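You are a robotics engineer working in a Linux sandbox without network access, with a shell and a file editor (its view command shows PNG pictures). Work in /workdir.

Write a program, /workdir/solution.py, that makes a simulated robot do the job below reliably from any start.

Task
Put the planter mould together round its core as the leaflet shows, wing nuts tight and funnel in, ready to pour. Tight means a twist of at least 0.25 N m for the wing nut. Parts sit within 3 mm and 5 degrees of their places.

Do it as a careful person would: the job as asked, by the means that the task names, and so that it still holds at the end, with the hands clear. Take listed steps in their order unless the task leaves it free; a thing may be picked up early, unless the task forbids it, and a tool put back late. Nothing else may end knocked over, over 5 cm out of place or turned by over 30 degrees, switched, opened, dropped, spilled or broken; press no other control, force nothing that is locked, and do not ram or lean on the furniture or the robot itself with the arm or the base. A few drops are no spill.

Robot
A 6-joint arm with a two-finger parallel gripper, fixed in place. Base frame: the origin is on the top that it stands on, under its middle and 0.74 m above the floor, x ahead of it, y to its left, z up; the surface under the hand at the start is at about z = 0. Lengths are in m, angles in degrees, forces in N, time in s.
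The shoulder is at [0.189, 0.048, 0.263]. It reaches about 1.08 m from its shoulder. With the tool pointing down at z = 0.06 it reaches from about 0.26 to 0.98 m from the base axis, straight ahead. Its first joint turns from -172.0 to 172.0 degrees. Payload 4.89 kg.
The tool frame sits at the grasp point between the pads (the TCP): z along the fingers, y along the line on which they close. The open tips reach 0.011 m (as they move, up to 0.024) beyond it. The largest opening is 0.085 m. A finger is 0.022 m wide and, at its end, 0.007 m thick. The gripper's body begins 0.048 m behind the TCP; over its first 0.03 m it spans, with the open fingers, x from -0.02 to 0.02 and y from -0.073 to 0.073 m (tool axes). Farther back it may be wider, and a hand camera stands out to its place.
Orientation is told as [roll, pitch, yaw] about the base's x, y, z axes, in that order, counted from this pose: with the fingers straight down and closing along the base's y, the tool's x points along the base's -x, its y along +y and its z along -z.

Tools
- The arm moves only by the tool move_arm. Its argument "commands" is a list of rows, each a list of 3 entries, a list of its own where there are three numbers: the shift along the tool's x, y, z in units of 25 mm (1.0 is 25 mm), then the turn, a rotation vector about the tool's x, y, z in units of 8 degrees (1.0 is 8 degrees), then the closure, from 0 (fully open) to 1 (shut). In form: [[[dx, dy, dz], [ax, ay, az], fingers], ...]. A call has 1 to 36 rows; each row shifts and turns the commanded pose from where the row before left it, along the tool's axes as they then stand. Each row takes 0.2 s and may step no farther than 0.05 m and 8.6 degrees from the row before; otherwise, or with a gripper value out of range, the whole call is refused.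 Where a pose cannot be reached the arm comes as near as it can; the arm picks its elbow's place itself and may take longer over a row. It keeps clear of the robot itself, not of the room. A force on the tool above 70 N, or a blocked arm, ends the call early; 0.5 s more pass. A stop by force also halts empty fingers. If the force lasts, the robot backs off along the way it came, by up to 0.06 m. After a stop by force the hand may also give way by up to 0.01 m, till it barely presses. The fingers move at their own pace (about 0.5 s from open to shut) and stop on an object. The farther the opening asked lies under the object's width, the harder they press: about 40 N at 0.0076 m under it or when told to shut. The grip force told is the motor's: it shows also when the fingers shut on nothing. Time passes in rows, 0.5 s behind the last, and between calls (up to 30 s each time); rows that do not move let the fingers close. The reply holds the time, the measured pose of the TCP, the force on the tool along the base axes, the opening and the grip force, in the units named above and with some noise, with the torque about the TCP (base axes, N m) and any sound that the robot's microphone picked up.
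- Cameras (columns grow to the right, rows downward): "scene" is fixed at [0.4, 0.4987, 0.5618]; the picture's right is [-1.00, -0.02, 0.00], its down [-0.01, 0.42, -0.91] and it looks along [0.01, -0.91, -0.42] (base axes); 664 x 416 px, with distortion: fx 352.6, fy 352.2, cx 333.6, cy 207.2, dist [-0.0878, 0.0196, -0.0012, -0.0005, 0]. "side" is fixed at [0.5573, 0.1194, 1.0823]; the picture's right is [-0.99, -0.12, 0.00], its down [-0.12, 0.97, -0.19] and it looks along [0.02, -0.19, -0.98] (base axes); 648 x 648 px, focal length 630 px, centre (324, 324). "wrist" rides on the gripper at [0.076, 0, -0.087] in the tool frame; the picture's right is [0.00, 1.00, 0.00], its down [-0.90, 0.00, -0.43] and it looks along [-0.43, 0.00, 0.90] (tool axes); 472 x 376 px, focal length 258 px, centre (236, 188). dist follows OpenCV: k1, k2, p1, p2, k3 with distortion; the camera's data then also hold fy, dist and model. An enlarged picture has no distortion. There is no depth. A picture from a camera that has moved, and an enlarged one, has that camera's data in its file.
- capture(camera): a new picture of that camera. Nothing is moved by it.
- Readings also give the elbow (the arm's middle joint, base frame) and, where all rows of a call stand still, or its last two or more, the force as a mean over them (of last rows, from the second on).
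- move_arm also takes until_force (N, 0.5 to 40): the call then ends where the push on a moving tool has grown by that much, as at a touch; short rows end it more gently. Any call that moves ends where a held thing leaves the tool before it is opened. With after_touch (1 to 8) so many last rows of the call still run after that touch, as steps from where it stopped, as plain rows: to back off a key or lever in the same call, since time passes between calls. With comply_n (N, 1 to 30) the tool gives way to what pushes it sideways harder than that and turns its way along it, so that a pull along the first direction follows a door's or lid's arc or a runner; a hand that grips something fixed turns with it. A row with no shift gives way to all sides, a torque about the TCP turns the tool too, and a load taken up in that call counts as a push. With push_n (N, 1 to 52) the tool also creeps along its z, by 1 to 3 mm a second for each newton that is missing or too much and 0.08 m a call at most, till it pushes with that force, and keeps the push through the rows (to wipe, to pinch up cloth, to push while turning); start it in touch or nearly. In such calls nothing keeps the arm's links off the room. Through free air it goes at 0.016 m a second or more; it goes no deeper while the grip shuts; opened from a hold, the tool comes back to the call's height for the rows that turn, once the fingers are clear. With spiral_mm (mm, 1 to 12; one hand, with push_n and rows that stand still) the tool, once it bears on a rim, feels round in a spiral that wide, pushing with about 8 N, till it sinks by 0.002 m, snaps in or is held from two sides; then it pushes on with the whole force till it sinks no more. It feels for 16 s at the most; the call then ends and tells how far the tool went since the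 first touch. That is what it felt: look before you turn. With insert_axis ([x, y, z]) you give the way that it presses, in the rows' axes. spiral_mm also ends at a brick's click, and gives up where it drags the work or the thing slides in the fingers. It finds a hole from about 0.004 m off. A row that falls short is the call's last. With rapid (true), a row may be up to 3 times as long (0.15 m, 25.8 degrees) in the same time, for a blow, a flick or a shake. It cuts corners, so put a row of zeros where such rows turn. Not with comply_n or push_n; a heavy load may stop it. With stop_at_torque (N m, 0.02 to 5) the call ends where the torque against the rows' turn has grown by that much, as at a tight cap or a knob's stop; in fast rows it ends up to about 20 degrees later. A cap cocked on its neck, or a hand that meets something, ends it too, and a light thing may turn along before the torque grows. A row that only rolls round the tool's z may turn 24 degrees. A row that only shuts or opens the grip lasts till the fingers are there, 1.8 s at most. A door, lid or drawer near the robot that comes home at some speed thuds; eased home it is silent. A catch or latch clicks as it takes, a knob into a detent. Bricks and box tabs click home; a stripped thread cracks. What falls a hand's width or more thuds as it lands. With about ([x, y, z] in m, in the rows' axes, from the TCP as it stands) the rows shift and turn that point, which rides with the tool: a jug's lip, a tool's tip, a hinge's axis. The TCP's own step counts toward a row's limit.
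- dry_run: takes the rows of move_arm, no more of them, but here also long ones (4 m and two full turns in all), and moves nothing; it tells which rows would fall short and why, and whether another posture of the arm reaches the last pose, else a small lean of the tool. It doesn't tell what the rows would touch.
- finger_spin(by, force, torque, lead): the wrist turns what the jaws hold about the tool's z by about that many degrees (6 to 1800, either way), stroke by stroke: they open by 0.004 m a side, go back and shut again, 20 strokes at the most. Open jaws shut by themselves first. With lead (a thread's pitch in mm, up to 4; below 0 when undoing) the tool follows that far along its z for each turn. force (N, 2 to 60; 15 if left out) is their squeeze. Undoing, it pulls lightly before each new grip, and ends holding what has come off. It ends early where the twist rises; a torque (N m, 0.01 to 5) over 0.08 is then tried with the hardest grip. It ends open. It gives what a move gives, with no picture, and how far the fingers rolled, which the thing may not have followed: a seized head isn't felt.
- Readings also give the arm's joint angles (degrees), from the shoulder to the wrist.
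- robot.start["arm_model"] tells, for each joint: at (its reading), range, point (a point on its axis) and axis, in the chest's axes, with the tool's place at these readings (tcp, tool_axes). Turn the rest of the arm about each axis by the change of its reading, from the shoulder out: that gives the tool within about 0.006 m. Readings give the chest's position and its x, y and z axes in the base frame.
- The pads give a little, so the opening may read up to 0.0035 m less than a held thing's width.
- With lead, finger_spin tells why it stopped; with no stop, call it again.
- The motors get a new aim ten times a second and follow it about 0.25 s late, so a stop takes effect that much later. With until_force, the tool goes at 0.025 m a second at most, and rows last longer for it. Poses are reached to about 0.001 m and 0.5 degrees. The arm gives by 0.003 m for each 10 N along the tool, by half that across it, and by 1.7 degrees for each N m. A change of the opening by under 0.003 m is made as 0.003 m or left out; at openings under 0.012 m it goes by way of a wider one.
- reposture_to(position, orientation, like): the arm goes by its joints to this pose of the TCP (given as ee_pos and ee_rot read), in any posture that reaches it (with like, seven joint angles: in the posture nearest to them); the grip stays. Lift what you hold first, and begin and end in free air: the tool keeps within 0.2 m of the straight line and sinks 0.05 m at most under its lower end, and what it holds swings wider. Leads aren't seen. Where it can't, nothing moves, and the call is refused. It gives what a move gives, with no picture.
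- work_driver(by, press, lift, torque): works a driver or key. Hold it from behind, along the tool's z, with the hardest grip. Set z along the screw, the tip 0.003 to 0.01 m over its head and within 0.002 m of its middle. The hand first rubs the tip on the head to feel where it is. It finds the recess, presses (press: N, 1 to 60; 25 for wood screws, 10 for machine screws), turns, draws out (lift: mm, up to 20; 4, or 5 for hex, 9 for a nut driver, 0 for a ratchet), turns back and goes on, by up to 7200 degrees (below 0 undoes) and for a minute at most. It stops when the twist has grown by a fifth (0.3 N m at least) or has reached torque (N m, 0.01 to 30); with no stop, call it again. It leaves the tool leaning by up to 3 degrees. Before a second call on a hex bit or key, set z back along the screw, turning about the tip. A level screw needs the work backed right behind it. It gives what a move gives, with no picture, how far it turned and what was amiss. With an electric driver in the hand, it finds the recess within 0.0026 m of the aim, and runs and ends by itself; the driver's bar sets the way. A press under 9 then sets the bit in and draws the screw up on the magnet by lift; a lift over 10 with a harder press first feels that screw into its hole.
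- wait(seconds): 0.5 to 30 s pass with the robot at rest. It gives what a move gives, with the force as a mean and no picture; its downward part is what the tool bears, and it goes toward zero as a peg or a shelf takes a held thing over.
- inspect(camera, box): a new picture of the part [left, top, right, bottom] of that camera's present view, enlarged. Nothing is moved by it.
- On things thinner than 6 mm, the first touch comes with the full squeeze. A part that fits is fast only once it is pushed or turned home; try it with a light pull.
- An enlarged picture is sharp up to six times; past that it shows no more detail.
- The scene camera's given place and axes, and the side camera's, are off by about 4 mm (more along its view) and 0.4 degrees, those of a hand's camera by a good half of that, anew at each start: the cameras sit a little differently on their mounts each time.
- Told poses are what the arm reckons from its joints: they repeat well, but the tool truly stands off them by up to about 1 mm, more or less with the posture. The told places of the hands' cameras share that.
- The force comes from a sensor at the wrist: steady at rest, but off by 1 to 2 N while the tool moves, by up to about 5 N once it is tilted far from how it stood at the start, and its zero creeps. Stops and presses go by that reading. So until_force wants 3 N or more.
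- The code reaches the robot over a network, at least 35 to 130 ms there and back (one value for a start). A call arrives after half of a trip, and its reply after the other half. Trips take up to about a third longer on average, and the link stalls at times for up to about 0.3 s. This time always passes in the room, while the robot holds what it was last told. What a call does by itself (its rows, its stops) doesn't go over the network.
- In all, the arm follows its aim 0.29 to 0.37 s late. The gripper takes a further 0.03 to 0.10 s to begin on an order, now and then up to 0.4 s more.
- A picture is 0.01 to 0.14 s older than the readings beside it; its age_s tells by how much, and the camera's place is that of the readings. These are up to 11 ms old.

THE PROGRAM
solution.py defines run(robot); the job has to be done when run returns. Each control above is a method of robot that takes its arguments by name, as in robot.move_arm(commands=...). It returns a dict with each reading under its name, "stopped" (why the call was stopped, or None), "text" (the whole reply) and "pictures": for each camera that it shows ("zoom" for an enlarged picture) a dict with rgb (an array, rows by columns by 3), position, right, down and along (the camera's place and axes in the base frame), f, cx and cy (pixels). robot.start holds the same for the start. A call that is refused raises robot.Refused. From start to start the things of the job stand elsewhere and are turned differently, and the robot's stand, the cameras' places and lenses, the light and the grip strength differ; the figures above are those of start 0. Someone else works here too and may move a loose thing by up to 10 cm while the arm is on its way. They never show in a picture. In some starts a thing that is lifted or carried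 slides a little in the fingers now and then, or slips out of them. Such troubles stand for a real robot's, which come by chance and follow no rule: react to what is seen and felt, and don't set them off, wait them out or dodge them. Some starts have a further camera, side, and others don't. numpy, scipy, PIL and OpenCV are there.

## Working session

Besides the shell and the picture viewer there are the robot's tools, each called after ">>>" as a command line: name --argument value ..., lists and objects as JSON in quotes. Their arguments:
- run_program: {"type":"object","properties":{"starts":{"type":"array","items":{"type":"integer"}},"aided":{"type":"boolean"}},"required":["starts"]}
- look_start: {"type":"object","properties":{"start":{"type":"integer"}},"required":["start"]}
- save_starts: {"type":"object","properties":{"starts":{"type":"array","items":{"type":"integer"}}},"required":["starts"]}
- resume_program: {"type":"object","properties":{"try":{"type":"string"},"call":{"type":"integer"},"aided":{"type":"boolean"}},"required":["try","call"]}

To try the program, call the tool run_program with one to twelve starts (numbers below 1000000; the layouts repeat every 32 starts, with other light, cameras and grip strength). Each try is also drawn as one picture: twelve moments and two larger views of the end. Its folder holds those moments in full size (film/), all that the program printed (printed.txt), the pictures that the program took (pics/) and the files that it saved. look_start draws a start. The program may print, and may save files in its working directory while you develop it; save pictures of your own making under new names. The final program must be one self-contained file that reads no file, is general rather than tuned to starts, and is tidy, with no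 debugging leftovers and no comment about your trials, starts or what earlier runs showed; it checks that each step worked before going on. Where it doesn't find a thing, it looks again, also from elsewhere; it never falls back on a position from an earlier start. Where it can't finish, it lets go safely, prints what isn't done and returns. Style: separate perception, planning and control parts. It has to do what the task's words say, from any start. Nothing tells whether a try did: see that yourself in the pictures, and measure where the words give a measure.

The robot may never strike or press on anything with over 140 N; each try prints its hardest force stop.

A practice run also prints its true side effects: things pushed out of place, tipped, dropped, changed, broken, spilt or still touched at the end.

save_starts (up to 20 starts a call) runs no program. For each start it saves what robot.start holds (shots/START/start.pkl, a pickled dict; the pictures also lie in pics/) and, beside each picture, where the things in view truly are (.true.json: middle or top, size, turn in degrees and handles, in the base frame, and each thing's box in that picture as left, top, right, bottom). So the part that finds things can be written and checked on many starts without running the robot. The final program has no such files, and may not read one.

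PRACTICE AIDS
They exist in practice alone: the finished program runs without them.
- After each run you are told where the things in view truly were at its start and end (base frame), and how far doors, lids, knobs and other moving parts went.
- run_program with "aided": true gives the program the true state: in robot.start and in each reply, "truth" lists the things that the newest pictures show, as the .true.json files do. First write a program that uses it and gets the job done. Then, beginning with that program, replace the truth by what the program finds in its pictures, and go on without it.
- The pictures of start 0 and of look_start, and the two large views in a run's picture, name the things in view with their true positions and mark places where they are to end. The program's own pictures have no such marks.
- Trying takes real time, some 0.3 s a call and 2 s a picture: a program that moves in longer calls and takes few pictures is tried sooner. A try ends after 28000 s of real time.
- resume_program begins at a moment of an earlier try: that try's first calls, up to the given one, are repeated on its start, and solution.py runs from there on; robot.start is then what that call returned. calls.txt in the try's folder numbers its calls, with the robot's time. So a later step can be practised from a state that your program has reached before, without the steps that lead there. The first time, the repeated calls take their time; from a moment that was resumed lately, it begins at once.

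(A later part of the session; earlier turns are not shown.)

```bash
cd /workdir && cat src/a_geometry.py src/b_parts.py
```

```text
import itertools
from functools import cached_property, lru_cache

import cv2
import numpy as np
from scipy.sparse.csgraph import dijkstra
from scipy.spatial import cKDTree
from scipy.spatial.transform import Rotation

MM = 1e-3
UP = np.array([0.0, 0.0, 1.0])


# ======================================================================================
# Geometry: rigid transforms and triangle meshes
# ======================================================================================

def unit(v):
    return v / np.maximum(np.linalg.norm(v, axis=-1, keepdims=True), 1e-12)


def cross(a, b):
    return np.array([a[1] * b[2] - a[2] * b[1], a[2] * b[0] - a[0] * b[2], a[0] * b[1] - a[1] * b[0]])


def frame(rot=None, pos=(0.0, 0.0, 0.0)):
    T = np.eye(4)
    if rot is not None:
        T[:3, :3] = rot
    T[:3, 3] = pos
    return T


def shift(x=0.0, y=0.0, z=0.0):
    return frame(pos=(x, y, z))


def turn(axis, degrees):
    c, s = np.cos(np.radians(degrees)), np.sin(np.radians(degrees))
    i, j = {"x": (1, 2), "y": (2, 0), "z": (0, 1)}[axis]
    T = np.eye(4)
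    T[i, i], T[i, j], T[j, i], T[j, j] = c, -s, s, c
    return T


def twist(x):
    """The transform with shift x[:3] and rotation vector x[3:6]."""
    return frame(cv2.Rodrigues(np.asarray(x[3:6], float))[0], x[:3])


def inverse(T):
    return frame(T[:3, :3].T, -T[:3, :3].T @ T[:3, 3])


def apply(T, points):
    return points @ T[:3, :3].T + T[:3, 3]


def nudged(T, x):
    """T shifted by x[:3] and turned by x[3:6] about its own origin, in the outer axes."""
    return frame(twist(x)[:3, :3] @ T[:3, :3], T[:3, 3] + x[:3])


def rotation_vector(rot):
    return Rotation.from_matrix(rot[:3, :3]).as_rotvec()


def gap(A, B):
    """Distance (m) and angle (degrees) between two poses."""
    cosine = (np.trace(A[:3, :3].T @ B[:3, :3]) - 1) / 2
    return np.linalg.norm(A[:3, 3] - B[:3, 3]), np.degrees(np.arccos(np.clip(cosine, -1, 1)))


def angle_between(a, b):
    return np.degrees(np.arccos(np.clip(unit(a) @ unit(b), -1, 1)))


def heading(v):
    return np.degrees(np.arctan2(v[1], v[0]))


def wrap(degrees, period=360.0):
    return (degrees + period / 2) % period - period / 2


def straight(start, end, step=0.03, degrees=7.0):
    """Evenly spaced poses along the straight way from start (left out) to end."""
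    distance, angle = gap(start, end)
    count = max(1, int(np.ceil(max(distance / step, angle / degrees))))
    x = np.r_[end[:3, 3] - start[:3, 3], rotation_vector(end @ inverse(start))]
    return [nudged(start, x * k / count) for k in range(1, count + 1)]


class Mesh:
    """Closed triangle surfaces, with the edges that can show in a picture."""

    def __init__(self, solids):
        vertices, faces, count = [], [], 0
        for v, f in solids:
            _, first, index = np.unique(np.round(v, 7) + 0.0, axis=0, return_index=True, return_inverse=True)
            f = first[index.ravel()][f]
            f = f[(f[:, 0] != f[:, 1]) & (f[:, 1] != f[:, 2]) & (f[:, 0] != f[:, 2])]
            if np.sum(v[f[:, 0]] * np.cross(v[f[:, 1]], v[f[:, 2]])) < 0:
                f = f[:, ::-1]
            vertices.append(v)
            faces.append(f + count)
            count += len(v)
        self.vertices, self.faces = np.vstack(vertices), np.vstack(faces)
        self.triangles = self.vertices[self.faces]
        a, b, c = self.triangles.transpose(1, 0, 2)
        self.normals = unit(np.cross(b - a, c - a) * 1e6)
        pairs = np.sort(self.faces[:, [[0, 1], [1, 2], [2, 0]]].reshape(-1, 2), axis=1)
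        order = np.lexsort(pairs.T)
        twin = np.flatnonzero(np.all(pairs[order[1:]] == pairs[order[:-1]], axis=1))
        self.edges = pairs[order[twin]]
        self.sides = np.stack([order[twin], order[twin + 1]], axis=1) // 3
        self.crease = np.sum(self.normals[self.sides[:, 0]] * self.normals[self.sides[:, 1]], axis=1) < 0.9

    def facing(self, eye):
        return np.sum(self.normals * (eye - self.triangles[:, 0]), axis=1) > 0

    def hides(self, eye, points):
        """Whether the mesh lies between the eye and each point (both in the mesh's frame)."""
        a, b, c = (self.triangles[self.facing(eye)] - eye).transpose(1, 0, 2)
        rays = points - eye
        rays = (rays - unit(rays) * 0.4 * MM).astype(np.float32)
        hit = np.ones((len(rays), len(a)), bool)
        for p, q in ((a, b), (b, c), (c, a)):
            hit &= rays @ unit(np.cross(p, q) * 1e6).T.astype(np.float32) < -2e-7
        normal = unit(np.cross(b - a, c - a) * 1e6)
        hit &= rays @ normal.T.astype(np.float32) < np.sum(normal * a, axis=1)
        return hit.any(axis=1)


def sweep(sections, closed):
    """The solid through a series of outlines (sections x corners x 3), as a ring or with capped ends."""
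    m, n = sections.shape[:2]
    i, j = np.meshgrid(np.arange(m if closed else m - 1), np.arange(n), indexing="ij")
    a, b, c, d = i * n + j, i * n + (j + 1) % n, (i + 1) % m * n + (j + 1) % n, (i + 1) % m * n + j
    faces = [np.stack(f, axis=-1).reshape(-1, 3) for f in ((a, b, c), (a, c, d))]
    if not closed:
        fan = np.array([(0, k + 1, k) for k in range(1, n - 1)])
        faces += [fan, fan[:, ::-1] + (m - 1) * n]
    return sections.reshape(-1, 3), np.vstack(faces)


def lathe(profile, steps, at=(0.0, 0.0), phase=0.0):
    """The solid of revolution of a closed (radius, height) outline given in mm."""
    r, z = np.array(profile, float).T
    angle = np.radians(phase) + np.arange(steps)[:, None] * 2 * np.pi / steps
    return sweep(np.stack([at[0] + r * np.cos(angle), at[1] + r * np.sin(angle), z + 0 * angle], axis=-1) * MM, True)


def slab(outline, low, high):
    """The prism over a convex (x, y) outline, in mm."""
    return sweep(np.array([[(x, y, z) for x, y in outline] for z in (low, high)], float) * MM, False)


def rectangle(half_x, half_y):
    return [(half_x, half_y), (-half_x, half_y), (-half_x, -half_y), (half_x, -half_y)]


def moved(solid, T):
    return apply(T, solid[0]), solid[1]


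# ======================================================================================
# The parts of the mould and the hand (dimensions in mm, origins at the bottom)
# ======================================================================================

def plate_solids(steps):
    rings = [((110, 75), 0), ((110, 75), 20), ((51.1, 51.1), 20), ((50.9, 50.9), 17)]
    body = sweep(np.array([[(x, y, z) for x, y in rectangle(*half)] for half, z in rings]) * MM, False)
    stud = [(0, 20), (8, 20), (8, 107.2), (4, 107.2), (4, 130), (3, 132.7), (0, 132.7)]
    return [body] + [lathe(stud, steps // 2, at=(x, 0)) for x in (-80, 80)]


def foot_solids(steps):
    rib = sweep(np.array([[(x, -3, 8), (x, 3, 8), (x, 0, 11)] for x in (26, 47)]) * MM, False)
    return [slab(rectangle(50, 50), 0, 7.9),
            lathe([(46.8, 8), (49.9, 8), (49.9, 12), (48.3, 12), (46.8, 10.4)], steps),
            lathe([(0, 8), (27.2, 8), (27.2, 20.5), (25.6, 22), (0, 22)], 8),
            lathe([(0, 22), (5, 22), (5, 31.5), (3.5, 33), (0, 33)], steps // 2)] + [
        moved(rib, turn("z", angle)) for angle in (0, 90, 180, 270)]


def core_solids(steps):
    return [lathe([(0, 0), (19, 0), (16.2, 37), (13.5, 40), (6, 40), (6, 59), (5, 60), (0, 60)], steps)]


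def side_solids(steps):
    """A quarter of the wall; the mould's axis lies SIDE_RADIUS behind its origin."""
    sections = []
    for share, end in [(-1, True)] + [(s, False) for s in np.linspace(-1, 1, steps // 4 + 1)] + [(1, True)]:
        corners = []
        for radius, z in [(27.6, 0), (46, 0), (46, 48), (42, 48), (42, 64), (40, 66), (27.6, 66)]:
            angle = share * (np.pi / 4 - (0.2 if end else 3.4) / radius)
            if radius < 30:
                radius *= np.cos(np.pi / 8) / np.cos(abs(angle) - np.pi / 8)
            corners.append((radius * np.cos(angle) - SIDE_RADIUS, radius * np.sin(angle), max(z, 3.2 * end)))
        sections.append(corners)
    return [sweep(np.array(sections) * MM, False)]


def collar_solids(steps):
    return [lathe([(44.1, 0), (48, 0), (48, 34), (44.1, 34), (42.6, 32.5), (42.6, 1.5)], steps)]


def bar_solids(steps):
    def with_hole(x, radius, left, right):
        angle = np.arange(steps // 2) * 4 * np.pi / steps
        way = np.stack([np.cos(angle), np.sin(angle)], axis=1)
        border = way / np.abs(way).max(axis=1, keepdims=True)
        border = np.stack([np.interp(border[:, 0], [-1, 1], [left, right]), 16.85 * border[:, 1]], axis=1)
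        hole, mouth = way * radius + (x, 0), way * (radius + 1.5) + (x, 0)
        rings = [(border, 0), (border, 13.85), (mouth, 13.85), (hole, 12.4), (hole, 1.5), (mouth, 0)]
        return np.stack([np.c_[ring, np.full(len(ring), z)] for ring, z in rings], axis=1) * MM

    thirds = [(-80, 4.5, -97.85, -40), (0, 7.7, -40, 40), (80, 4.5, 40, 97.85)]
    solids = [sweep(with_hole(*third), True) for third in thirds]
    vertices = np.vstack([v for v, _ in solids])
    faces = np.vstack([f + k * len(solids[0][0]) for k, (_, f) in enumerate(solids)])
    seam = np.all(np.isclose(np.abs(vertices[faces][..., 0]), 40 * MM), axis=1) & (np.ptp(vertices[faces][..., 0], axis=1) < MM)
    return [(vertices, faces[~seam])]


def nut_solids(steps):
    outline = [(7, 2.4), (20.2, 7.2), (21, 9), (21, 19.6), (19.9, 21.8), (16.7, 23), (11.9, 21.9), (7, 11)]
    wing = moved(slab(outline, -1.9, 1.9), turn("x", 90))
    hub = lathe([(5.3, 0), (9.5, 0), (8.1, 13), (4.7, 13), (4.1, 1.2)], steps // 2)
    return [hub, wing, moved(wing, turn("z", 180))]


def funnel_solids(steps):
    return [lathe([(4.7, 0), (6.3, 0), (7.3, 1), (7.3, 13.5), (10.7, 13.5), (26, 36), (26, 48), (24, 48), (24, 36.7),
                   (4.7, 13.7)], steps)]


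def leaflet_solids(_):
    return [sweep(np.array([[(x, 0, 0), (x, 153.5, 265), (x, 193, 0)] for x in (-210, 210)]) * MM, False)]


def surface_points(mesh, spacing):
    """Points that cover a mesh, about one in each cube of the given size."""
    points = []
    for a, b, c in mesh.triangles:
        u, v = (np.linspace(0, 1, int(1.5 * np.linalg.norm(edge) / spacing) + 2) for edge in (b - a, c - b))
        points.append((a + u[:, None, None] * (b - a + v[None, :, None] * (c - b))).reshape(-1, 3))
    points = np.vstack([mesh.vertices] + points)
    return points[np.unique(np.floor(points / spacing), axis=0, return_index=True)[1]]


class Kind:
    """A kind of part: its shape, its colour, the ways it can lie (upright first) and its symmetry."""

    def __init__(self, name, colour, solids, tilts, period, count=1):
        self.name, self.colour, self.period, self.count = name, colour, period, count
        self.mesh, self.rough = Mesh(solids(64)), Mesh(solids(16))
        self.centre = (self.mesh.vertices.min(axis=0) + self.mesh.vertices.max(axis=0)) / 2
        self.radius = np.linalg.norm(self.mesh.vertices - self.centre, axis=1).max()
        self.points = surface_points(Mesh(solids(32)), np.interp(self.radius, [0.1, 0.14, 0.27], [3, 6, 8]) * MM)
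        self.rests = []
        for tilt in tilts:
            centre = apply(tilt, self.centre)
            self.rests.append(shift(-centre[0], -centre[1], -apply(tilt, self.mesh.vertices)[:, 2].min()) @ tilt)

    def lying(self, rest, x, y, yaw):
        return shift(x, y) @ turn("z", yaw) @ self.rests[rest]

    def span(self, rest):
        """After how many degrees of yaw the part looks the same again as it lies; 0 if it always does."""
        return self.period if abs(self.rests[rest][2, 2]) > 0.999 else 360


SIDE_RADIUS = 33.0
UPRIGHT, INVERTED = np.eye(4), turn("x", 180)
PLATE = Kind("plate", "grey", plate_solids, [UPRIGHT], 180)
FOOT = Kind("foot piece", "blue", foot_solids, [UPRIGHT], 90)
CORE = Kind("core", "grey", core_solids, [UPRIGHT, turn("x", 94.3)], 0)
SIDE = Kind("side piece", "teal", side_solids, [UPRIGHT, turn("y", -90), turn("y", 90), INVERTED], 360, count=4)
COLLAR = Kind("collar", "orange", collar_solids, [UPRIGHT, turn("x", 90)], 0)
BAR = Kind("clamp bar", "wood", bar_solids, [UPRIGHT, turn("x", 90)], 180)
NUT = Kind("wing nut", "brass", nut_solids, [UPRIGHT, turn("x", 96.6)], 180, count=2)
FUNNEL = Kind("funnel", "yellow", funnel_solids, [UPRIGHT, turn("x", 62.6), INVERTED], 0)
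KINDS = [PLATE, FOOT, CORE, SIDE, COLLAR, BAR, NUT, FUNNEL]
LEAFLET = Kind("leaflet", "grey", leaflet_solids, [UPRIGHT], 360)
PLINTH = Mesh([slab([(165, 125), (-115, 125), (-115, -220), (165, -220)], 65, 105)])

FULL_OPENING, PAD_HALF = 0.0853, 0.011


def finger_reach(opening):
    """How far the finger tips stand beyond the TCP at an opening."""
    return np.sqrt(0.0572 ** 2 - (opening / 2 - 0.0053) ** 2) - 0.0325


@lru_cache(maxsize=64)
def hand_boxes(opening):
    """The hand as boxes in the tool frame: (lowest corners, highest corners). The first two are the fingers."""
    y, tip = opening / 2 / MM, finger_reach(opening) / MM
    paired = [((-11, y, tip - 38), (11, y + 7.2, tip)),
              ((-14, y + 6, tip - 38), (14, y + 14, tip - 30)),
              ((-20, y + 1, tip - 56), (20, y + 31, tip - 38)),
              ((-20, 0, -94), (20, 62 + 0.27 * y, tip - 56))]
    boxes = []
    for (x0, y0, z0), (x1, y1, z1) in paired:
        boxes += [((x0, y0, z0), (x1, y1, z1)), ((x0, -y1, z0), (x1, -y0, z1))]
    boxes += [((-20, -35, -90), (20, 35, -48)), ((-38, -38, -135), (38, 38, -84)), ((-57, -19, -114), (-35, 19, -72)),
              ((38, -7, -125), (70, 7, -96)), ((64, -16, -114), (97, 16, -74))]
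    return np.array(boxes).transpose(1, 0, 2) * MM


def box_corners(low, high):
    pick = np.array(list(itertools.product((0, 1), repeat=3)))
    return low[:, None] + pick * (high - low)[:, None]
```

```bash
cd /workdir && cat src/c1_pictures.py src/c2_recognition.py
```

```text
class Part:
    """A part and where it is believed to be."""

    def __init__(self, kind, pose):
        self.kind, self.pose = kind, pose

    @property
    def centre(self):
        return apply(self.pose, self.kind.centre)

    @property
    def points(self):
        return apply(self.pose, self.kind.points)


# ======================================================================================
# Perception: pictures
# ======================================================================================

EDGE_BINS = 12
TABLE_HUE = (0.38, 0.12)
COLOURS = {"grey": (-0.55, -0.1, -0.2, 0.12), "teal": (-9, -0.45, -0.2, 0.2), "blue": (-9, -0.2, -9, -0.18),
           "orange": (0, 9, 0.08, 9), "wood": (-0.45, 0.03, 0.05, 0.45), "brass": (-0.4, 0.12, 0.15, 9),
           "yellow": (-0.35, 0.05, 0.45, 9)}


def widened(mask, pixels):
    return cv2.distanceTransform((~mask).astype(np.uint8), cv2.DIST_L2, 3) <= pixels


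class Picture:
    """A picture and its camera. The lens holds that camera's corrections: shift, turn and focal length."""

    def __init__(self, data, lens, mount, opening):
        self.rgb, self.f, self.lens, self.opening = data["rgb"], data["f"], lens, opening
        self.size = np.array(self.rgb.shape[1::-1])
        self.centre = np.array([data["cx"], data["cy"]]) - 0.5
        u, _, vt = np.linalg.svd(np.stack([data["right"], data["down"], data["along"]], axis=1))
        self.told = frame(u @ vt, data["position"])
        self.tool, self.covers = self.told @ inverse(mount), {}

    @property
    def eye(self):
        return apply(self.told, self.lens[:3])

    def pixels(self, points, change=0.0):
        lens = self.lens + change
        p = apply(inverse(self.told @ twist(lens)), points)
        return self.centre + self.f * (1 + lens[6]) * p[..., :2] / np.maximum(p[..., 2:], MM)

    def contains(self, pixels, border=0):
        return np.all((pixels >= border) & (pixels <= self.size - 1 - border), axis=-1)

    def ground(self, pixel, height):
        """Where a pixel's ray meets a level plane; None if it does not."""
        ray = (self.told @ twist(self.lens))[:3, :3] @ np.r_[(pixel - self.centre) / (self.f * (1 + self.lens[6])), 1]
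        return self.eye + ray * (height - self.eye[2]) / ray[2] if ray[2] < -0.1 else None

    def behind_hand(self, points):
        low, high = hand_boxes(self.opening)[:, :-2]
        eye, points = apply(inverse(self.tool), self.eye), apply(inverse(self.tool), points)
        rays = (points - eye)[:, None] + 1e-12
        a, b = (low - eye) / rays, (high - eye) / rays
        near, far = np.minimum(a, b).max(axis=2), np.maximum(a, b).min(axis=2)
        return np.any((near < far) & (near < 1) & (far > 0), axis=1)

    def mask_of(self, polygons, scale=1.0):
        """The pixels that convex bodies cover, each given by its corners."""
        mask = np.zeros(np.rint(self.size[::-1] * scale).astype(int), np.uint8)
        corners = np.clip((self.pixels(polygons) + 0.5) * scale - 0.5, -3e4, 3e4)
        for outline in np.rint(corners * 4).astype(np.int32):
            cv2.fillConvexPoly(mask, cv2.convexHull(outline) if len(outline) > 3 else outline, 1, shift=2)
        return mask > 0

    @cached_property
    def hand_mask(self):
        low, high = hand_boxes(self.opening)[:, :-4]
        return self.mask_of(apply(self.tool, box_corners(low - MM, high + MM)))

    def silhouette(self, part, scale=1.0):
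        mesh = part.kind.rough
        return self.mask_of(apply(part.pose, mesh.triangles[mesh.facing(apply(inverse(part.pose), self.eye))]), scale)

    def cover(self, part):
        """The pixels that a part takes up, with a seam round them."""
        key = part.pose.tobytes()
        if key not in self.covers:
            shows = self.contains(self.pixels(part.points[::20])).any()
            self.covers[key] = shows and widened(self.silhouette(part), 1 + 3 * MM * self.pixels_per_metre(part.centre))
        return self.covers[key]

    def pixels_per_metre(self, point):
        return self.f / np.linalg.norm(point - self.eye)

    @cached_property
    def hues(self):
        """log(red / green) and log(green / blue), counted from the table top's, and where that top shows."""
        light = np.log(cv2.GaussianBlur(self.rgb.astype(np.float32), (0, 0), 0.8) + 8)
        u, v = light[..., 0] - light[..., 1], light[..., 1] - light[..., 2]
        reddish = (u > 0.2) & (u - v > 0.1) & (v < 0.5 * u + 0.03) & (v > -0.1)
        table = (np.median(u[reddish]), np.median(v[reddish])) if reddish.mean() > 0.03 else TABLE_HUE
        u, v = u - table[0], v - table[1]
        bare = (np.hypot(u / 0.14, (v - 0.25 * u) / 0.07) < 1).astype(np.float32)
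        usual = cv2.blur(bare * light[..., 1], (121, 121)) / (cv2.blur(bare, (121, 121)) + 1e-6)
        return u, v, cv2.medianBlur((bare * (light[..., 1] < usual + 0.3)).astype(np.uint8), 3) > 0

    @property
    def bare(self):
        return self.hues[2]

    def coloured(self, colour):
        (u, v, bare), (u0, u1, v0, v1) = self.hues, COLOURS[colour]
        return ~bare & (u0 < u) & (u < u1) & (v0 < v) & (v < v1)

    @cached_property
    def tone(self):
        return cv2.GaussianBlur(16 * np.sqrt(self.rgb.astype(np.float32)), (0, 0), 1.0)

    @cached_property
    def gradient(self):
        """Strength and direction of the colour gradient, and the least strength that stands out from the grain."""
        gx, gy = (cv2.Sobel(self.tone, cv2.CV_32F, *order) / 8 for order in ((1, 0), (0, 1)))
        xx, yy, xy = (gx * gx).sum(axis=2), (gy * gy).sum(axis=2), (gx * gy).sum(axis=2)
        strength = np.sqrt((xx + yy + np.hypot(xx - yy, 2 * xy)) / 2)
        return strength, np.arctan2(2 * xy, xx - yy) / 2, max(1.0, 2.5 * float(np.percentile(strength, 40)))

    @cached_property
    def edge_distance(self):
        """For each direction, the distance from every pixel to the nearest edge that faces that way."""
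        strength, angle, floor = self.gradient
        dx, dy = ((100 * strength * along(angle)).astype(np.int16) for along in (np.cos, np.sin))
        edges = cv2.Canny(dx, dy, 100 * floor, 150 * floor, L2gradient=True) > 0
        maps = []
        for k in range(EDGE_BINS):
            alike = edges & (np.abs(wrap(np.degrees(angle) - k * 180 / EDGE_BINS, 180)) < 200 / EDGE_BINS)
            maps.append(cv2.distanceTransform((~alike).astype(np.uint8), cv2.DIST_L2, 3))
        return np.minimum(np.stack(maps) * 4, 255).astype(np.uint8)

    def distance_to_edge(self, pixels, normals):
        bins = np.rint(np.arctan2(normals[:, 1], normals[:, 0]) * EDGE_BINS / np.pi).astype(int) % EDGE_BINS
        x, y = (np.clip(pixels[..., k] + 0.5, 0, self.size[k] - 1).astype(np.int32) for k in (0, 1))
        return self.edge_distance[bins, y, x] * np.float32(0.25)

    def edges_across(self, pixels, normals, reach, count=3):
        """Offsets and weights of the strongest edges along each normal, to a fraction of a pixel."""
        steps, colours = np.arange(-reach - 1.5, reach + 1.51, 0.5), 0.0
        for aside in (-2, 0, 2):
            at = (pixels + aside * normals[:, ::-1] * (-1, 1))[:, None] + steps[:, None] * normals[:, None]
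            colours = colours + cv2.remap(self.tone, at.astype(np.float32), None, cv2.INTER_CUBIC,
                                          borderMode=cv2.BORDER_REPLICATE) / 3
        strength = np.linalg.norm(colours[:, 2:] - colours[:, :-2], axis=2) / self.gradient[2]
        a, b, c = strength[:, :-2], strength[:, 1:-1], strength[:, 2:]
        offsets = steps[2:-2] + 0.25 * (a - c) / np.minimum(a - 2 * b + c, -1e-6)
        weights = np.where((b > a) & (b >= c) & (b > 0.8), b / (b + 3), 0)
        best = np.argsort(-weights, axis=1)[:, :count]
        return np.take_along_axis(offsets, best, 1), np.take_along_axis(weights, best, 1)


# ======================================================================================
# Perception: fitting the parts' edges to pictures
# ======================================================================================

def leeway(x, y, z, roll, pitch, yaw):
    """How far a pose may be off, given in mm and degrees."""
    return np.r_[np.array([x, y, z]) * MM, np.radians([roll, pitch, yaw])]


def visible_edges(picture, parts, others, most=500):
    """Points on those edges of the parts that show in the picture, and the edges' normals there."""
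    starts, ends = [], []
    for part in parts:
        mesh = part.kind.mesh
        front = mesh.facing(apply(inverse(part.pose), picture.eye))[mesh.sides]
        edges = mesh.edges[(front[:, 0] != front[:, 1]) | (mesh.crease & front.any(axis=1))]
        a, b = (apply(part.pose, mesh.vertices[edges[:, k]]) for k in (0, 1))
        pieces = np.ceil(np.linalg.norm(b - a, axis=1) / (4 * MM)).astype(int)
        which = np.repeat(np.arange(len(a)), pieces)
        step = ((b - a) / np.maximum(pieces, 1)[:, None])[which]
        starts.append(a[which] + step * (np.arange(len(which)) - (np.cumsum(pieces) - pieces)[which])[:, None])
        ends.append(starts[-1] + step)
    a, b = np.vstack(starts), np.vstack(ends)
    way = picture.pixels(b) - picture.pixels(a)
    length = np.linalg.norm(way, axis=1) * picture.contains(picture.pixels((a + b) / 2), -20)
    run = np.cumsum(length)
    marks = np.arange(1.0, run[-1], max(3.0, run[-1] / (2 * most)))
    which = np.searchsorted(run, marks)
    points = b[which] + (a - b)[which] * ((run[which] - marks) / length[which])[:, None]
    shown = picture.contains(picture.pixels(points), 4) & ~picture.behind_hand(points)
    rays = unit(points - picture.eye)
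    for part in [*parts, *others]:
        near = shown & (np.linalg.norm(np.cross(rays, part.centre - picture.eye), axis=1) < part.kind.radius)
        if near.any():
            local = inverse(part.pose)
            shown[near] = ~part.kind.mesh.hides(apply(local, picture.eye), apply(local, points[near]))
    return points[shown], unit(way[which][shown])[:, ::-1] * (-1, 1)


class Fit:
    """The rigid motion that lays some parts' edges best on the pictures' edges.

    spread: the leeway of that motion in the frame `about`; others: parts that may hide these;
    lens_spread: the leeway of the camera's corrections, where these are to be found too.
    """

    def __init__(self, parts, pictures, spread, others=(), about=None, lens_spread=np.zeros(7)):
        self.parts, self.pictures, self.others = parts, pictures, others
        self.about = shift(*parts[0].centre) if about is None else about
        spread = np.r_[spread, lens_spread]
        self.scale = np.diag(spread)[:, spread > 0]
        self.x = np.zeros(self.scale.shape[1])
        self.score, self.doubt = 0.0, spread[:6]
        for stage, reach in ((self._search, 1.0), (self._search, 0.25), (self._refine, 4.0), (self._refine, 2.5)):
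            views = self._views()
            if sum(len(view[1]) for view in views) < 20:
                self.score = 0.0
                break
            stage(views, reach)
        self.motion, self.lens_change = self._motion(self.x), (self.scale @ self.x)[6:]
        self.poses = [self.motion @ part.pose for part in parts]

    def _motion(self, x):
        return self.about @ twist(self.scale @ x) @ inverse(self.about)

    def _views(self):
        """For each picture: the edge points' pixels, their normals, and how the pixels move with the unknowns."""
        motion, views = self._motion(self.x), []
        parts = [Part(part.kind, motion @ part.pose) for part in self.parts]
        for picture in self.pictures:
            points, normals = visible_edges(picture, parts, self.others)
            if len(points):
                points = apply(inverse(motion), points)
                at = [picture.pixels(apply(self._motion(x), points), (self.scale @ x)[6:])
                      for x in [self.x, *(self.x + 0.01 * np.eye(len(self.x)))]]
                views.append((picture, at[0], normals, 100 * np.stack([u - at[0] for u in at[1:]], axis=2)))
        return views

    def _search(self, views, reach):
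        """Random search, ever closer round the best steps so far."""
        thin = 1 + sum(len(view[1]) for view in views) // 250
        views = [(picture, *(a[::thin].astype(np.float32) for a in arrays)) for picture, *arrays in views]
        slopes = np.vstack([np.einsum("ij,ijk->ik", normals, slope) for _, _, normals, slope in views])
        effect, axes = np.linalg.eigh(slopes.T @ slopes / len(slopes))
        effect = np.sqrt(np.maximum(effect, 1e-9))
        random, best = np.random.default_rng(0), np.zeros((1, len(self.x)))
        for blur in np.geomspace(max(1.5 * reach * effect.max(), 2.0), 0.7, 6):
            noise = random.standard_normal((1200, len(self.x))) * np.minimum(1.2 * reach, blur / effect) @ axes.T
            steps = np.vstack([best, best[np.arange(1200) % len(best)] + noise]).astype(np.float32)
            tolerance, cost = np.float32(1.5 + 0.4 * blur), 0.0
            for picture, pixels, normals, slope in views:
                moved_to = pixels + (steps @ slope.reshape(-1, len(self.x)).T).reshape(len(steps), -1, 2)
                cost = cost + np.minimum(picture.distance_to_edge(moved_to, normals) / tolerance, 1).sum(axis=1)
            cost = cost / len(slopes) + 0.004 * np.sum((self.x + steps) ** 2, axis=1)
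            best = steps[np.argsort(cost)[:24]]
        self.x = self.x + best[0]

    def _refine(self, views, reach):
        """Robust least squares on the edges near by."""
        slopes = np.vstack([np.einsum("ij,ijk->ik", normals, slope) for _, _, normals, slope in views])
        found = [picture.edges_across(pixels, normals, reach) for picture, pixels, normals, _ in views]
        offsets, strengths = (np.vstack(column) for column in zip(*found))
        step = np.zeros(len(self.x))
        for blur in np.geomspace(0.6 * reach, 0.35 * reach, 6):
            weights = strengths * np.exp(-0.5 * ((offsets - (slopes @ step)[:, None]) / blur) ** 2)
            weights *= 0.1 / blur ** 2 / (weights.sum(axis=1, keepdims=True) + 0.1)
            information = slopes.T @ (slopes * weights.sum(axis=1, keepdims=True)) + np.eye(len(step))
            step = np.linalg.solve(information, slopes.T @ (weights * offsets).sum(axis=1) - self.x)
        self.x = self.x + step
        self.doubt = np.sqrt(np.diag(self.scale @ np.linalg.inv(information) @ self.scale.T))[:6]
        self.score = np.mean(np.concatenate([picture.distance_to_edge(pixels + slope @ step, normals) < 1.6
                                             for picture, pixels, normals, slope in views]))


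def locate(parts, picture, spread, others, about=None):
    """Moves the parts to where a picture shows them, near their believed places; whether it does show them."""
    fit = Fit(parts, [picture], spread, others, about)
    if fit.score < 0.85:
        wider = Fit(parts, [picture], 4 * spread, others, about)
        fit = wider if wider.score > fit.score + 0.06 else fit
    if fit.score < (0.35 if parts[0].kind is NUT else 0.55):
        return False
    for part, pose in zip(parts, fit.poses):
        part.pose = pose
    return True


# ======================================================================================
# Perception: telling parts by their colour and outline
# ======================================================================================

def hidden_by(picture, parts):
    """The pixels that the hand, the robot's plinth or some parts take up."""
    mask = picture.hand_mask | picture.mask_of(PLINTH.vertices[None])
    for part in parts:
        mask |= picture.cover(part)
    return mask


def blobs_of(picture, region):
    """The patches in a region that are not bare table and are large enough to be a part, largest first."""
    mask = cv2.morphologyEx((region & ~picture.bare).astype(np.uint8), cv2.MORPH_OPEN, np.ones((2, 2)))
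    count, labels, stats, centres = cv2.connectedComponentsWithStats(mask)
    blobs = []
    for label in sorted(range(1, count), key=lambda label: -stats[label, cv2.CC_STAT_AREA]):
        place = picture.ground(centres[label], 0.0)
        if place is not None and stats[label, cv2.CC_STAT_AREA] > (14 * MM * picture.pixels_per_metre(place)) ** 2:
            blobs.append(labels == label)
    return blobs


def evidence(picture, kind, hidden):
    """For each pixel: how much it speaks for a part of this kind, whether it shows, whether it has the kind's colour."""
    own = picture.coloured(kind.colour) & ~hidden
    return np.dstack([0.5 * own + 0.5 * (~picture.bare & ~hidden), ~hidden, own]).astype(np.float32)


def likeness(picture, part, hidden):
    """How well a part's silhouette matches the colours (0 to 1); None if too little of the part shows."""
    inside = picture.silhouette(part)
    around = widened(inside, 8 * MM * picture.pixels_per_metre(part.centre)) & ~inside
    maps = evidence(picture, part.kind, hidden)
    credit, shown, _ = maps[inside].sum(axis=0)
    if shown * picture.contains(picture.pixels(part.points[::5])).mean() <= 0.55 * inside.sum():
        return None
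    return credit / (shown + maps[around, 2].sum())


def guesses(picture, kind, blob, hidden):
    """Slides the kind's silhouettes over a blob: (match, part) for each way that it may lie on the table."""
    pixel = np.argwhere(blob).mean(axis=0)[::-1]
    place = picture.ground(pixel, kind.centre[2])
    if place is None:
        return []
    scale = min(1.0, 28 / (kind.radius * picture.pixels_per_metre(place)))
    size = np.rint(picture.size * scale).astype(int)
    maps = cv2.resize(evidence(picture, kind, hidden | ~widened(blob, 4)), size, interpolation=cv2.INTER_AREA)
    maps[..., 1] = cv2.resize((~hidden).astype(np.float32), size, interpolation=cv2.INTER_AREA)
    seam, found = int(8 * MM * picture.pixels_per_metre(place) * scale) + 1, []
    for rest in range(len(kind.rests)):
        height = apply(kind.rests[rest], kind.centre)[2]
        place = picture.ground(pixel, height)
        for yaw in range(0, kind.span(rest) or 1, 5 if kind.radius > 0.09 else 15):
            inside = picture.silhouette(Part(kind, kind.lying(rest, *place[:2], yaw)), scale)
            if not inside.any() or maps[..., 2].sum() < 0.12 * inside.sum():
                break
            around = widened(inside, seam) & ~inside
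            x, y, w, h = cv2.boundingRect((inside | around).astype(np.uint8))
            kernels = [mask[y:y + h, x:x + w].astype(np.float32) for mask in (inside, inside, around)]
            credit, shown, spill = (cv2.filter2D(maps[..., k], -1, kernels[k], borderType=cv2.BORDER_CONSTANT)
                                    for k in range(3))
            match = credit / (np.maximum(shown, 0.8 * inside.sum()) + spill)
            _, best, _, at = cv2.minMaxLoc(match)
            moved_to = picture.ground(pixel + (np.array(at) - (x + w // 2, y + h // 2)) / scale, height)
            if moved_to is not None:
                found.append((best, Part(kind, kind.lying(rest, *moved_to[:2], yaw))))
    return found


def on_table(distance, degrees, part):
    """The leeway of a part that lies on the table."""
    round_about = part.kind.period == 0 and abs(part.pose[2, 2]) > 0.999
    return leeway(distance, distance, 0.7, 0, 0, 0 if round_about else degrees)


def recognise(picture, blob, hidden, others, kinds):
    """The part that explains a blob best, with the grade of that explanation; (0, None) if none does."""
    found = sorted((guess for kind in kinds for guess in guesses(picture, kind, blob, hidden)), key=lambda g: -g[0])
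    tried, best = [], (0.0, None)
    for match, part in found:
        if match < max(0.45, found[0][0] - 0.15) or len(tried) == 6:
            break
        if all(other.kind is not part.kind or gap(other.pose, part.pose)[1] > 20 for other in tried):
            tried.append(part)
            fit = Fit([part], [picture], on_table(3, 6, part), others)
            part = Part(part.kind, fit.poses[0])
            grade = fit.score * (likeness(picture, part, hidden) or 0)
            best = max(best, (grade, part), key=lambda entry: entry[0])
    return best
```

```bash
cd /workdir && cat src/c3_world.py src/d_kinematics.py src/e1_space.py
```

```text
# ======================================================================================
# Perception: the map of the table and what is known to be on it
# ======================================================================================

class Floor:
    """A grid over the table top that tells what has been in view, what is bare and where something unknown stands."""

    CELL, HALF, CLUTTER_HEIGHT = 0.005, 1.3, 0.06

    def __init__(self):
        steps = np.arange(-self.HALF, self.HALF, self.CELL)
        self.cells = np.stack(np.meshgrid(steps, steps, 0.0), axis=-1)[:, :, 0]
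        self.seen, self.bare, self.foreign = np.zeros((3, len(steps), len(steps)), bool)
        self.outline = np.zeros((0, 2))

    def cells_of(self, picture, mask):
        pixels = picture.pixels(self.cells).astype(np.float32)
        return cv2.remap(mask.astype(np.uint8), pixels, None, cv2.INTER_NEAREST) > 0

    def at(self, mask, points):
        column, row = np.clip(np.rint((points[:, :2] + self.HALF) / self.CELL), 0, len(mask) - 1).astype(int).T
        return mask[row, column]

    def near(self, point, radius):
        return np.linalg.norm(self.cells[..., :2] - point[:2], axis=2) < radius

    def add_bare(self, picture):
        self.seen |= self.cells_of(picture, ~picture.hand_mask)
        self.bare |= self.cells_of(picture, ~widened(~picture.bare | picture.hand_mask, 1))
        self.foreign &= ~self.bare
        solid = cv2.morphologyEx(self.bare.astype(np.uint8), cv2.MORPH_OPEN, np.ones((9, 9))) > 0
        if solid.any():
            self.outline = cv2.convexHull(self.cells[solid, :2].astype(np.float32))[:, 0]

    def add_foreign(self, picture, known):
        """Marks what a picture shows besides the known things; a lone patch on ground once bare is a newcomer."""
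        self.foreign &= ~self.cells_of(picture, known & ~picture.hand_mask)
        region = self.region(picture) & ~known
        for blob in blobs_of(picture, region):
            cells = self.cells_of(picture, blob)
            if region[widened(blob, 2)].all() and np.sum(cells & ~self.bare) < 0.2 * cells.sum():
                self.bare &= ~cells
            self.foreign |= cells & ~self.bare

    def inside(self, margin):
        """The cells that lie some way inside the table's outline."""
        mask = np.zeros(self.bare.shape, np.uint8)
        if len(self.outline):
            cv2.fillConvexPoly(mask, np.rint((self.outline + self.HALF) / self.CELL).astype(np.int32), 1)
        return ~widened(mask == 0, margin / self.CELL)

    def region(self, picture):
        """The pixels in which something on the table may show."""
        cells = self.cells[self.inside(0.012) & self.cells_of(picture, np.ones_like(picture.bare))]
        if len(cells) < 3:
            return np.zeros_like(picture.bare)
        corners = cv2.convexHull(cells[:, :2].astype(np.float32))[:, 0]
        return picture.mask_of(np.c_[corners, np.zeros(len(corners))][None])

    @property
    def occupied(self):
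        return cv2.morphologyEx(self.foreign.astype(np.uint8), cv2.MORPH_OPEN, np.ones((3, 3))) > 0

    @property
    def frontier(self):
        """Where the table may go on, though no picture has shown it."""
        return widened(self.inside(0.03), 0.1 / self.CELL) & ~widened(self.seen, 2)

    def densest(self, mask, radius, near):
        """The middle of the largest group of a mask's cells, the nearer the better; None if the mask is all but empty."""
        mask = cv2.morphologyEx(mask.astype(np.uint8), cv2.MORPH_OPEN, np.ones((3, 3))) > 0
        if not mask.any():
            return None
        amount = cv2.blur(mask.astype(np.float32), (int(2 * radius / self.CELL),) * 2)[mask]
        best = self.cells[mask][np.argmax(np.sqrt(amount) / (0.3 + np.linalg.norm(self.cells[mask] - near, axis=1)))]
        group = self.cells[mask & self.near(best, radius)]
        middle = group.mean(axis=0)
        closest = group[np.argmin(np.linalg.norm(group - middle, axis=1))]
        return middle if np.linalg.norm(closest - middle) < 0.3 * radius else closest

    def clutter(self):
        """Points that fill the room above whatever is unknown."""
        occupied = self.occupied
        top, sides = self.cells[::2, ::2][occupied[::2, ::2]], self.cells[occupied & widened(~occupied, 1)]
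        return np.vstack([top + self.CLUTTER_HEIGHT * UP] + [sides + z * UP for z in np.linspace(0.01, self.CLUTTER_HEIGHT, 6)])

    def leaflet(self):
        """The leaflet stands where a straight edge of its width parts bare table from hidden table; None if nowhere."""
        left, top, width, height = cv2.boundingRect(self.bare.astype(np.uint8))
        window = np.s_[top:top + height, left:left + width]
        bare, hidden = (mask[window].astype(np.float32) for mask in (self.bare, self.inside(0.01) & ~self.bare))
        half, best = LEAFLET.mesh.vertices[:, 0].max(), (0.7, None)
        steps = np.arange(-50, 51) * self.CELL
        for yaw in range(0, 360, 3):
            x, y, _ = apply(turn("z", -yaw), np.stack(np.meshgrid(steps, steps, 0.0), axis=-1)[:, :, 0]).transpose(2, 0, 1)
            along, beside = np.abs(x) < half, np.abs(np.abs(x) - half - 0.012) < 0.012
            front, flanks, edge, back = (mask / mask.sum() for mask in (
                along & (np.abs(y + 0.01) < 0.01), beside & (np.abs(y - 0.012) < 0.012),
                along & (np.abs(y - 0.01) < 0.01), along & (np.abs(y - 0.07) < 0.05)))
            match = cv2.filter2D(bare, -1, 0.35 * front + 0.2 * flanks) + cv2.filter2D(hidden, -1, 0.2 * edge + 0.25 * back)
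            _, peak, _, (column, row) = cv2.minMaxLoc(match)
            if peak > best[0]:
                best = (peak, Part(LEAFLET, shift(*self.cells[window][row, column]) @ turn("z", yaw)))
        return best[1]

    def wall(self, leaflet):
        """The table's edge behind the leaflet, as (normal, offset); it runs square to the longest true edge seen."""
        corners, beyond = cv2.approxPolyDP(self.outline, 0.008, True)[:, 0], ~widened(~self.seen, 4)
        edges = sorted(zip(corners, np.roll(corners, 1, axis=0)),
                       key=lambda edge: -np.linalg.norm(edge[1] - edge[0]) * self.at(beyond, np.linspace(*edge)).mean())
        skews = [wrap(heading(b - a) - heading(leaflet.pose[:3, 1]), 90) for a, b in edges[:3]]
        normal = (turn("z", next((skew for skew in skews if abs(skew) < 10), 0)) @ leaflet.pose)[:3, 1]
        return normal, np.max(leaflet.points @ normal)


class World:
    """What is known to stand on the table: the leaflet, the plate with what is seated on it, and the loose parts."""

    def __init__(self):
        self.floor, self.wall = Floor(), (np.array([1.0, 0.0, 0.0]), 9.0)
        self.leaflet, self.plate, self.plate_lost = None, None, True
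        self.seated, self.loose = [], []

    @property
    def mould(self):
        if self.plate is None:
            return []
        return [self.plate] + [Part(kind, self.plate.pose @ pose) for kind, pose in self.seated]

    @property
    def scattered(self):
        return [part for part in (self.leaflet, *self.loose) if part is not None]

    def things(self, but=None):
        return [part for part in self.scattered + self.mould if part is not but]

    def loose_of(self, kind):
        return [part for part in self.loose if part.kind is kind]

    def forget_loose(self):
        for part in self.loose:
            self.floor.foreign |= self.floor.near(part.centre, 0.02)
        self.loose = []

    def clouds(self, but=None):
        return [self.floor.clutter()] + [part.points for part in self.things(but)]

    def place_leaflet(self, pictures):
        self.leaflet = self.leaflet or self.floor.leaflet()
        if self.leaflet:
            self.leaflet.pose = Fit([self.leaflet], pictures, leeway(8, 6, 0, 0, 0, 1.5), self.loose).poses[0]
            self.wall = self.floor.wall(self.leaflet)

    def observe(self, eyes, refit=()):
        """Takes a picture: forgets the parts that are gone from their places, and names what is not yet explained."""
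        picture = eyes.wide()
        for part in refit:
            locate([part], picture, on_table(2, 2, part), self.things(but=part))
        self.floor.add_bare(picture)
        self.loose = [part for part in self.loose if not self._gone(picture, part)]
        self.plate_lost = self.plate_lost or self._gone(picture, self.plate)
        for blob in blobs_of(picture, self.floor.region(picture) & ~hidden_by(picture, self._sure())):
            if np.sum(blob & ~hidden_by(picture, self._sure())) > 0.3 * blob.sum():
                self._identify(eyes, picture, blob)
        self.floor.add_foreign(picture, hidden_by(picture, self._sure()))
        return picture

    def examine(self, eyes, part):
        """Takes a close look at a part and its neighbours; returns the part as it shows now, or None."""
        if part.points[:, 2].min() > 0.01 and locate([part], eyes.close(part.points), leeway(*[2] * 6), self.things(but=part)):
            return part
        self.loose.remove(part)
        self.observe(eyes, [other for other in self.loose if np.linalg.norm(other.centre - part.centre) < 0.12 + other.kind.radius])
        return next((other for other in self.loose_of(part.kind) if np.linalg.norm(other.centre - part.centre) < 0.03), None)

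    def _sure(self):
        return self.scattered if self.plate_lost else self.things()

    def _gone(self, picture, part):
        match = likeness(picture, part, hidden_by(picture, self.things(but=part)))
        return match is not None and match < 0.5

    def _identify(self, eyes, wide, blob):
        pixels = np.argwhere(blob)[:, ::-1]
        picture = eyes.enlarged(pixels, 6 + 0.1 * np.ptp(pixels, axis=0).max())
        ratio = picture.f / wide.f
        placing = np.c_[ratio * np.eye(2), picture.centre - ratio * wide.centre]
        blob = cv2.warpAffine(widened(blob, 2).astype(np.uint8), placing, tuple(picture.size.tolist())) > 0
        for _ in range(4):
            hidden = hidden_by(picture, self._sure())
            rest = sum(blobs_of(picture, blob & ~hidden), np.zeros_like(blob))
            if not rest.any():
                return
            grade, part = recognise(picture, rest, hidden, self._sure(), KINDS[not self.plate_lost:])
            if part is None or grade < (0.3 if part.kind is NUT else 0.45):
                return
            if part.kind is not PLATE:
                self.loose.append(part)
                continue
            if self.plate and gap(self.plate.pose, part.pose)[1] > 90:
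                part.pose = part.pose @ turn("z", 180)
            self.plate, self.plate_lost = part, False


# ======================================================================================
# Planning: the arm's kinematics
# ======================================================================================

TOOL_DOWN = frame(np.diag([-1.0, 1.0, -1.0]))


class Kinematics:
    """Closed-form model of the six-joint arm in its elbow-up posture; angles in degrees."""

    FOLDED = 160.5

    def __init__(self, start):
        model, used = start["arm_model"], [0, 1, 3, 4, 5, 6]
        point, axis = np.array(model["point"])[used], np.array(model["axis"])[used]
        self.limits = np.array(model["range"])[used]
        self.base = point[0] + start["chest position"]
        flat = point - np.outer(point @ axis[1], axis[1])
        self.upper, self.fore = np.linalg.norm(flat[2] - flat[1]), np.linalg.norm(flat[3] - flat[2])
        self.aside = (point[5] - point[0]) @ axis[1]
        self.link = (point[4] - point[5]) @ axis[4]
        self.tool = (model["tcp"] - point[4]) @ axis[5]

    @staticmethod
    def _plane(azimuth):
        c, s = np.cos(azimuth), np.sin(azimuth)
        return np.array([c, s, 0.0]), np.array([-s, c, 0.0])

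    @staticmethod
    def swing(shoulder):
        """How far the first joint may turn either way before the arm meets the pole behind it."""
        return (np.interp(shoulder, [21, 27, 33, 38, 43, 50, 55], [-106, -108.5, -112, -114.5, -118, -127, -148]),
                np.interp(shoulder, [-30, -14, -12, -3, 4], [60, 74, 81, 105, 121]))

    def chain(self, q):
        """The tool pose, and the arm's links as capsules: (starts, ends, radii)."""
        q1, q2, q3, q4, q5, q6 = np.radians(q)
        ahead, left = self._plane(q1)
        elbow = self.base + self.upper * (ahead * np.sin(q2) + UP * np.cos(q2))
        wrist = elbow + self.fore * (ahead * np.sin(q2 + q3) + UP * np.cos(q2 + q3))
        pitch = q2 + q3 - q4
        out, down = ahead * np.cos(pitch) - UP * np.sin(pitch), -ahead * np.sin(pitch) - UP * np.cos(pitch)
        knuckle = wrist + self.aside * left
        centre = knuckle + self.link * out
        z = down * np.sin(q5) + left * np.cos(q5)
        x = -out * np.cos(q6) - cross(z, out) * np.sin(q6)
        pose = frame(np.stack([x, cross(z, x), z], axis=1), centre + self.tool * z)
        links = [(self.base - 0.15 * UP, self.base, 0.07),
                 (self.base, self.base + 0.15 * left, 0.07),
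                 (self.base + 0.138 * left, elbow + 0.138 * left, 0.06),
                 (elbow + 0.15 * left, elbow, 0.065),
                 (elbow, wrist, 0.05),
                 (wrist - 0.02 * left, knuckle, 0.046),
                 (knuckle - 0.025 * out, centre, 0.046),
                 (centre - 0.025 * z, centre + 0.13 * z, 0.044)]
        return pose, tuple(np.array(column) for column in zip(*links))

    def solve(self, pose, margin=3.0, bend=12.0):
        """Joint angles for a tool pose; None where it is out of reach or near a joint's end."""
        x, z = pose[:3, 0], pose[:3, 2]
        centre = pose[:3, 3] - self.tool * z - self.base
        radius = np.hypot(centre[0], centre[1])
        if radius < 1.15 * self.aside:
            return None
        q1 = np.arctan2(centre[1], centre[0]) - np.arcsin(self.aside / radius)
        ahead, left = self._plane(q1)
        if abs(z @ left) > 0.93:
            return None
        pitch = np.arctan2(-z @ ahead, -z[2])
        out = ahead * np.cos(pitch) - UP * np.sin(pitch)
        far, high = centre @ ahead - self.link * np.cos(pitch), centre[2] + self.link * np.sin(pitch)
        cosine = (far ** 2 + high ** 2 - self.upper ** 2 - self.fore ** 2) / (2 * self.upper * self.fore)
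        if not np.cos(np.radians(self.FOLDED - bend / 4)) < cosine < np.cos(np.radians(bend)):
            return None
        q3 = np.arccos(cosine)
        q2 = np.arctan2(far, high) - np.arctan2(self.fore * np.sin(q3), self.upper + self.fore * cosine)
        q = np.degrees([q1, q2, q3, q2 + q3 - pitch, np.arccos(z @ left), np.arctan2(-x @ cross(z, out), -x @ out)])
        inside = np.all(q > self.limits[:, 0] + margin) and np.all(q < self.limits[:, 1] - margin)
        return q if inside else None


# ======================================================================================
# Planning: free space and routes
# ======================================================================================

PLINTH_POINTS = surface_points(PLINTH, 12 * MM)
POLE, POLE_RADIUS = np.array([-0.08, -0.17]), 0.065


def distance_to_links(points, starts, ends, radii):
    """The least distance between some points and some capsules."""
    along = ends - starts
    lengths = np.sum(along * along, axis=1, keepdims=True)
    ahead = along @ points.T - np.sum(along * starts, axis=1, keepdims=True)
    share = np.clip(ahead / lengths, 0, 1)
    squares = np.einsum("ij,ij->i", points, points) - 2 * starts @ points.T + share * (share * lengths - 2 * ahead)
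    return np.min(np.sqrt(np.maximum(squares.min(axis=1) + np.sum(starts * starts, axis=1), 0)) - radii)


def distances_to_hand(points, opening):
    """For each box of the hand, its distance from the nearest of some points given in the tool frame."""
    low, high = hand_boxes(opening)[..., None]
    outside = np.maximum(np.abs(np.ascontiguousarray(points.T) - (low + high) / 2) - (high - low) / 2, 0)
    return np.sqrt(np.min(np.einsum("ijk,ijk->ik", outside, outside), axis=1, initial=1.0))


class Space:
    """What stands round the arm: a cloud of points, the table top, and the wall as (normal, offset)."""

    AMPLE = 0.03

    def __init__(self, kinematics, clouds, wall):
        self.kinematics, self.wall = kinematics, wall
        self.cloud = np.vstack([PLINTH_POINTS, *clouds])
        self.tree = cKDTree(self.cloud)
        self.sparse = self.cloud[np.unique(np.floor(self.cloud / 0.015), axis=0, return_index=True)[1]]

    def room(self, joints, opening, load=None):
        """The free room round the fingers, and round the rest of the hand, the arm and a load (tool-frame points)."""
        tool, links = self.kinematics.chain(joints)
        near = self.cloud[self.tree.query_ball_point(apply(tool, np.array([0.01, 0, -0.06])), 0.125)]
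        corners = apply(tool, box_corners(*hand_boxes(opening)))
        hand = np.minimum(distances_to_hand(apply(inverse(tool), near), opening), corners[..., 2].min(axis=1))
        normal, offset = self.wall
        starts, ends, radii = (column[2:] for column in links)
        rest = [self.AMPLE, hand[2:].min(), offset - (corners @ normal).max(),
                distance_to_links(self.sparse, starts, ends, radii + 0.005),
                np.min(np.minimum(starts[:, 2], ends[:, 2]) - radii),
                np.min(offset - np.maximum(starts @ normal, ends @ normal) - radii),
                distance_to_links(corners.reshape(-1, 3), *(column[:5] for column in links)) - 0.005,
                distance_to_links(np.array([starts[-1], ends[-1]]), *(column[:4] for column in links)) - 0.055]
        low, high = self.kinematics.swing(joints[1])
        outer = np.vstack([corners.reshape(-1, 3), ends[-3:]])
        if not low <= joints[0] <= high or np.linalg.norm(outer[:, :2] - POLE, axis=1).min() < POLE_RADIUS:
            rest.append(0.0)
        if load is not None:
            points = apply(tool, load)
            rest += [self.tree.query(points, distance_upper_bound=self.AMPLE)[0].min(), points[:, 2].min()]
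        return min(hand[:2].min(), self.AMPLE), min(rest)

    def admits(self, pose, opening, margin):
        joints = self.kinematics.solve(pose)
        return joints is not None and min(self.room(joints, opening)) > margin


class Router:
    """Finds a short free way for the hand, and what it carries, through poses above the way's two ends."""

    LEVELS, CRUISE = (0.0, 0.03, 0.06, 0.09, 0.13, 0.18, 0.25, 0.35), 0.08

    def __init__(self, space, opening, load=None):
        self.space, self.kinematics, self.opening, self.load = space, space.kinematics, opening, load
        self.outline = np.vstack([*box_corners(*hand_boxes(opening)), *([] if load is None else [load])])

    def route(self, start, end):
        """The way's legs, each a list of poses, one a row; None if there is no way."""
        nodes = [self.kinematics.solve(pose, margin=0, bend=0) for pose in (start, end)]
        if nodes[0] is None or nodes[1] is None:
            return None
        self.ends = [(pose[:3, 3], self._room(joints)) for pose, joints in zip((start, end), nodes)]
        nodes = np.array(nodes + [joints for pose in (start, end) for joints in self._above(pose)])
        poses = np.array([self.kinematics.chain(joints)[0] for joints in nodes])
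        steps = poses[:, None, :3, 3] - poses[:, :3, 3]
        lengths = np.linalg.norm(steps, axis=2) / 0.046 + np.linalg.norm(nodes[:, None] - nodes, axis=2) / 25 + 4
        high = np.array([apply(pose, self.outline)[:, 2].min() >= self.CRUISE for pose in poses])
        steep = np.linalg.norm(steps[..., :2], axis=2) < 0.03 + np.abs(steps[..., 2])
        lengths *= steep | (high & high[:, None])
        for margin in (0.018, 0.008, 0.003):
            way = self._shortest(nodes, lengths.copy(), margin)
            if way:
                return [self._rows(nodes[a], nodes[b]) for a, b in way]
        return None

    def _above(self, pose):
        """Joint angles for the pose raised, set upright, and drawn toward the middle of the arm's reach."""
        upright = nudged(pose, np.r_[0, 0, 0, unit(cross(UP, pose[:3, 2])) * np.radians(angle_between(pose[:3, 2], -UP))])
        out = (pose[:3, 3] - self.kinematics.base) * (1, 1, 0)
        for level, share, turned in itertools.product(self.LEVELS, (0, 0.15, 0.4, 1), (pose, upright)):
            joints = self.kinematics.solve(shift(*(share * (unit(out) * 0.5 - out) + level * UP)) @ turned, 1.0, 8.0)
            if joints is not None and (turned is pose or gap(pose, upright)[1] > 3):
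                yield np.r_[np.clip(joints[0], *self.kinematics.swing(joints[1])), joints[1:]]

    def _shortest(self, nodes, lengths, margin):
        """Takes the shortest way and checks it, striking out what is blocked and shunning its like, till one is free."""
        free = set()
        for _ in range(150):
            before, way = dijkstra(lengths, indices=1, return_predecessors=True)[1], [0]
            while before[way[-1]] >= 0:
                way.append(before[way[-1]])
            if way[-1] != 1:
                return None
            for a, b in [(a, a) for a in way[1:-1]] + list(zip(way, way[1:])):
                if (a, b) not in free and not self._leg_is_free(nodes[a], nodes[b], margin):
                    lengths[[a, b]] *= 1.0 + 0.2 * (np.array([[a], [b]]) > 1) if a != b else 0
                    lengths[a, b] = lengths[b, a] = 0
                    lengths[:, [a, b]] = lengths[[a, b]].T
                    break
                free.add((a, b))
            else:
                return list(zip(way, way[1:]))
        return None

    def _room(self, joints):
        return min(self.space.room(joints, self.opening, self.load))

    def _leg_is_free(self, a, b, margin):
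        count = 1 + int(np.abs(b - a) @ (0.8, 0.8, 0.6, 0.4, 0.3, 0.12))
        for k in sorted(range(1, count + 1), key=lambda k: -(k & -k)):
            joints = a + (b - a) * k / count
            place = self.kinematics.chain(joints)[0][:3, 3]
            near_ends = [0.7 * room - 0.5 * MM + 0.25 * np.linalg.norm((place - at) * (1, 1, 0.1)) for at, room in self.ends]
            if self._room(joints) < min(margin, *near_ends):
                return False
        return True

    def _rows(self, a, b):
        count = 1
        while True:
            shares = np.arange(count + 1) / count
            shares -= 0.08 * np.sin(2 * np.pi * shares)
            poses = [self.kinematics.chain(a + (b - a) * share)[0] for share in shares]
            excess = max(np.max(np.divide(gap(p, q), (0.046, 8.0))) for p, q in zip(poses, poses[1:]))
            if excess <= 1:
                return poses[1:]
            count = max(count + 1, int(count * excess))
```

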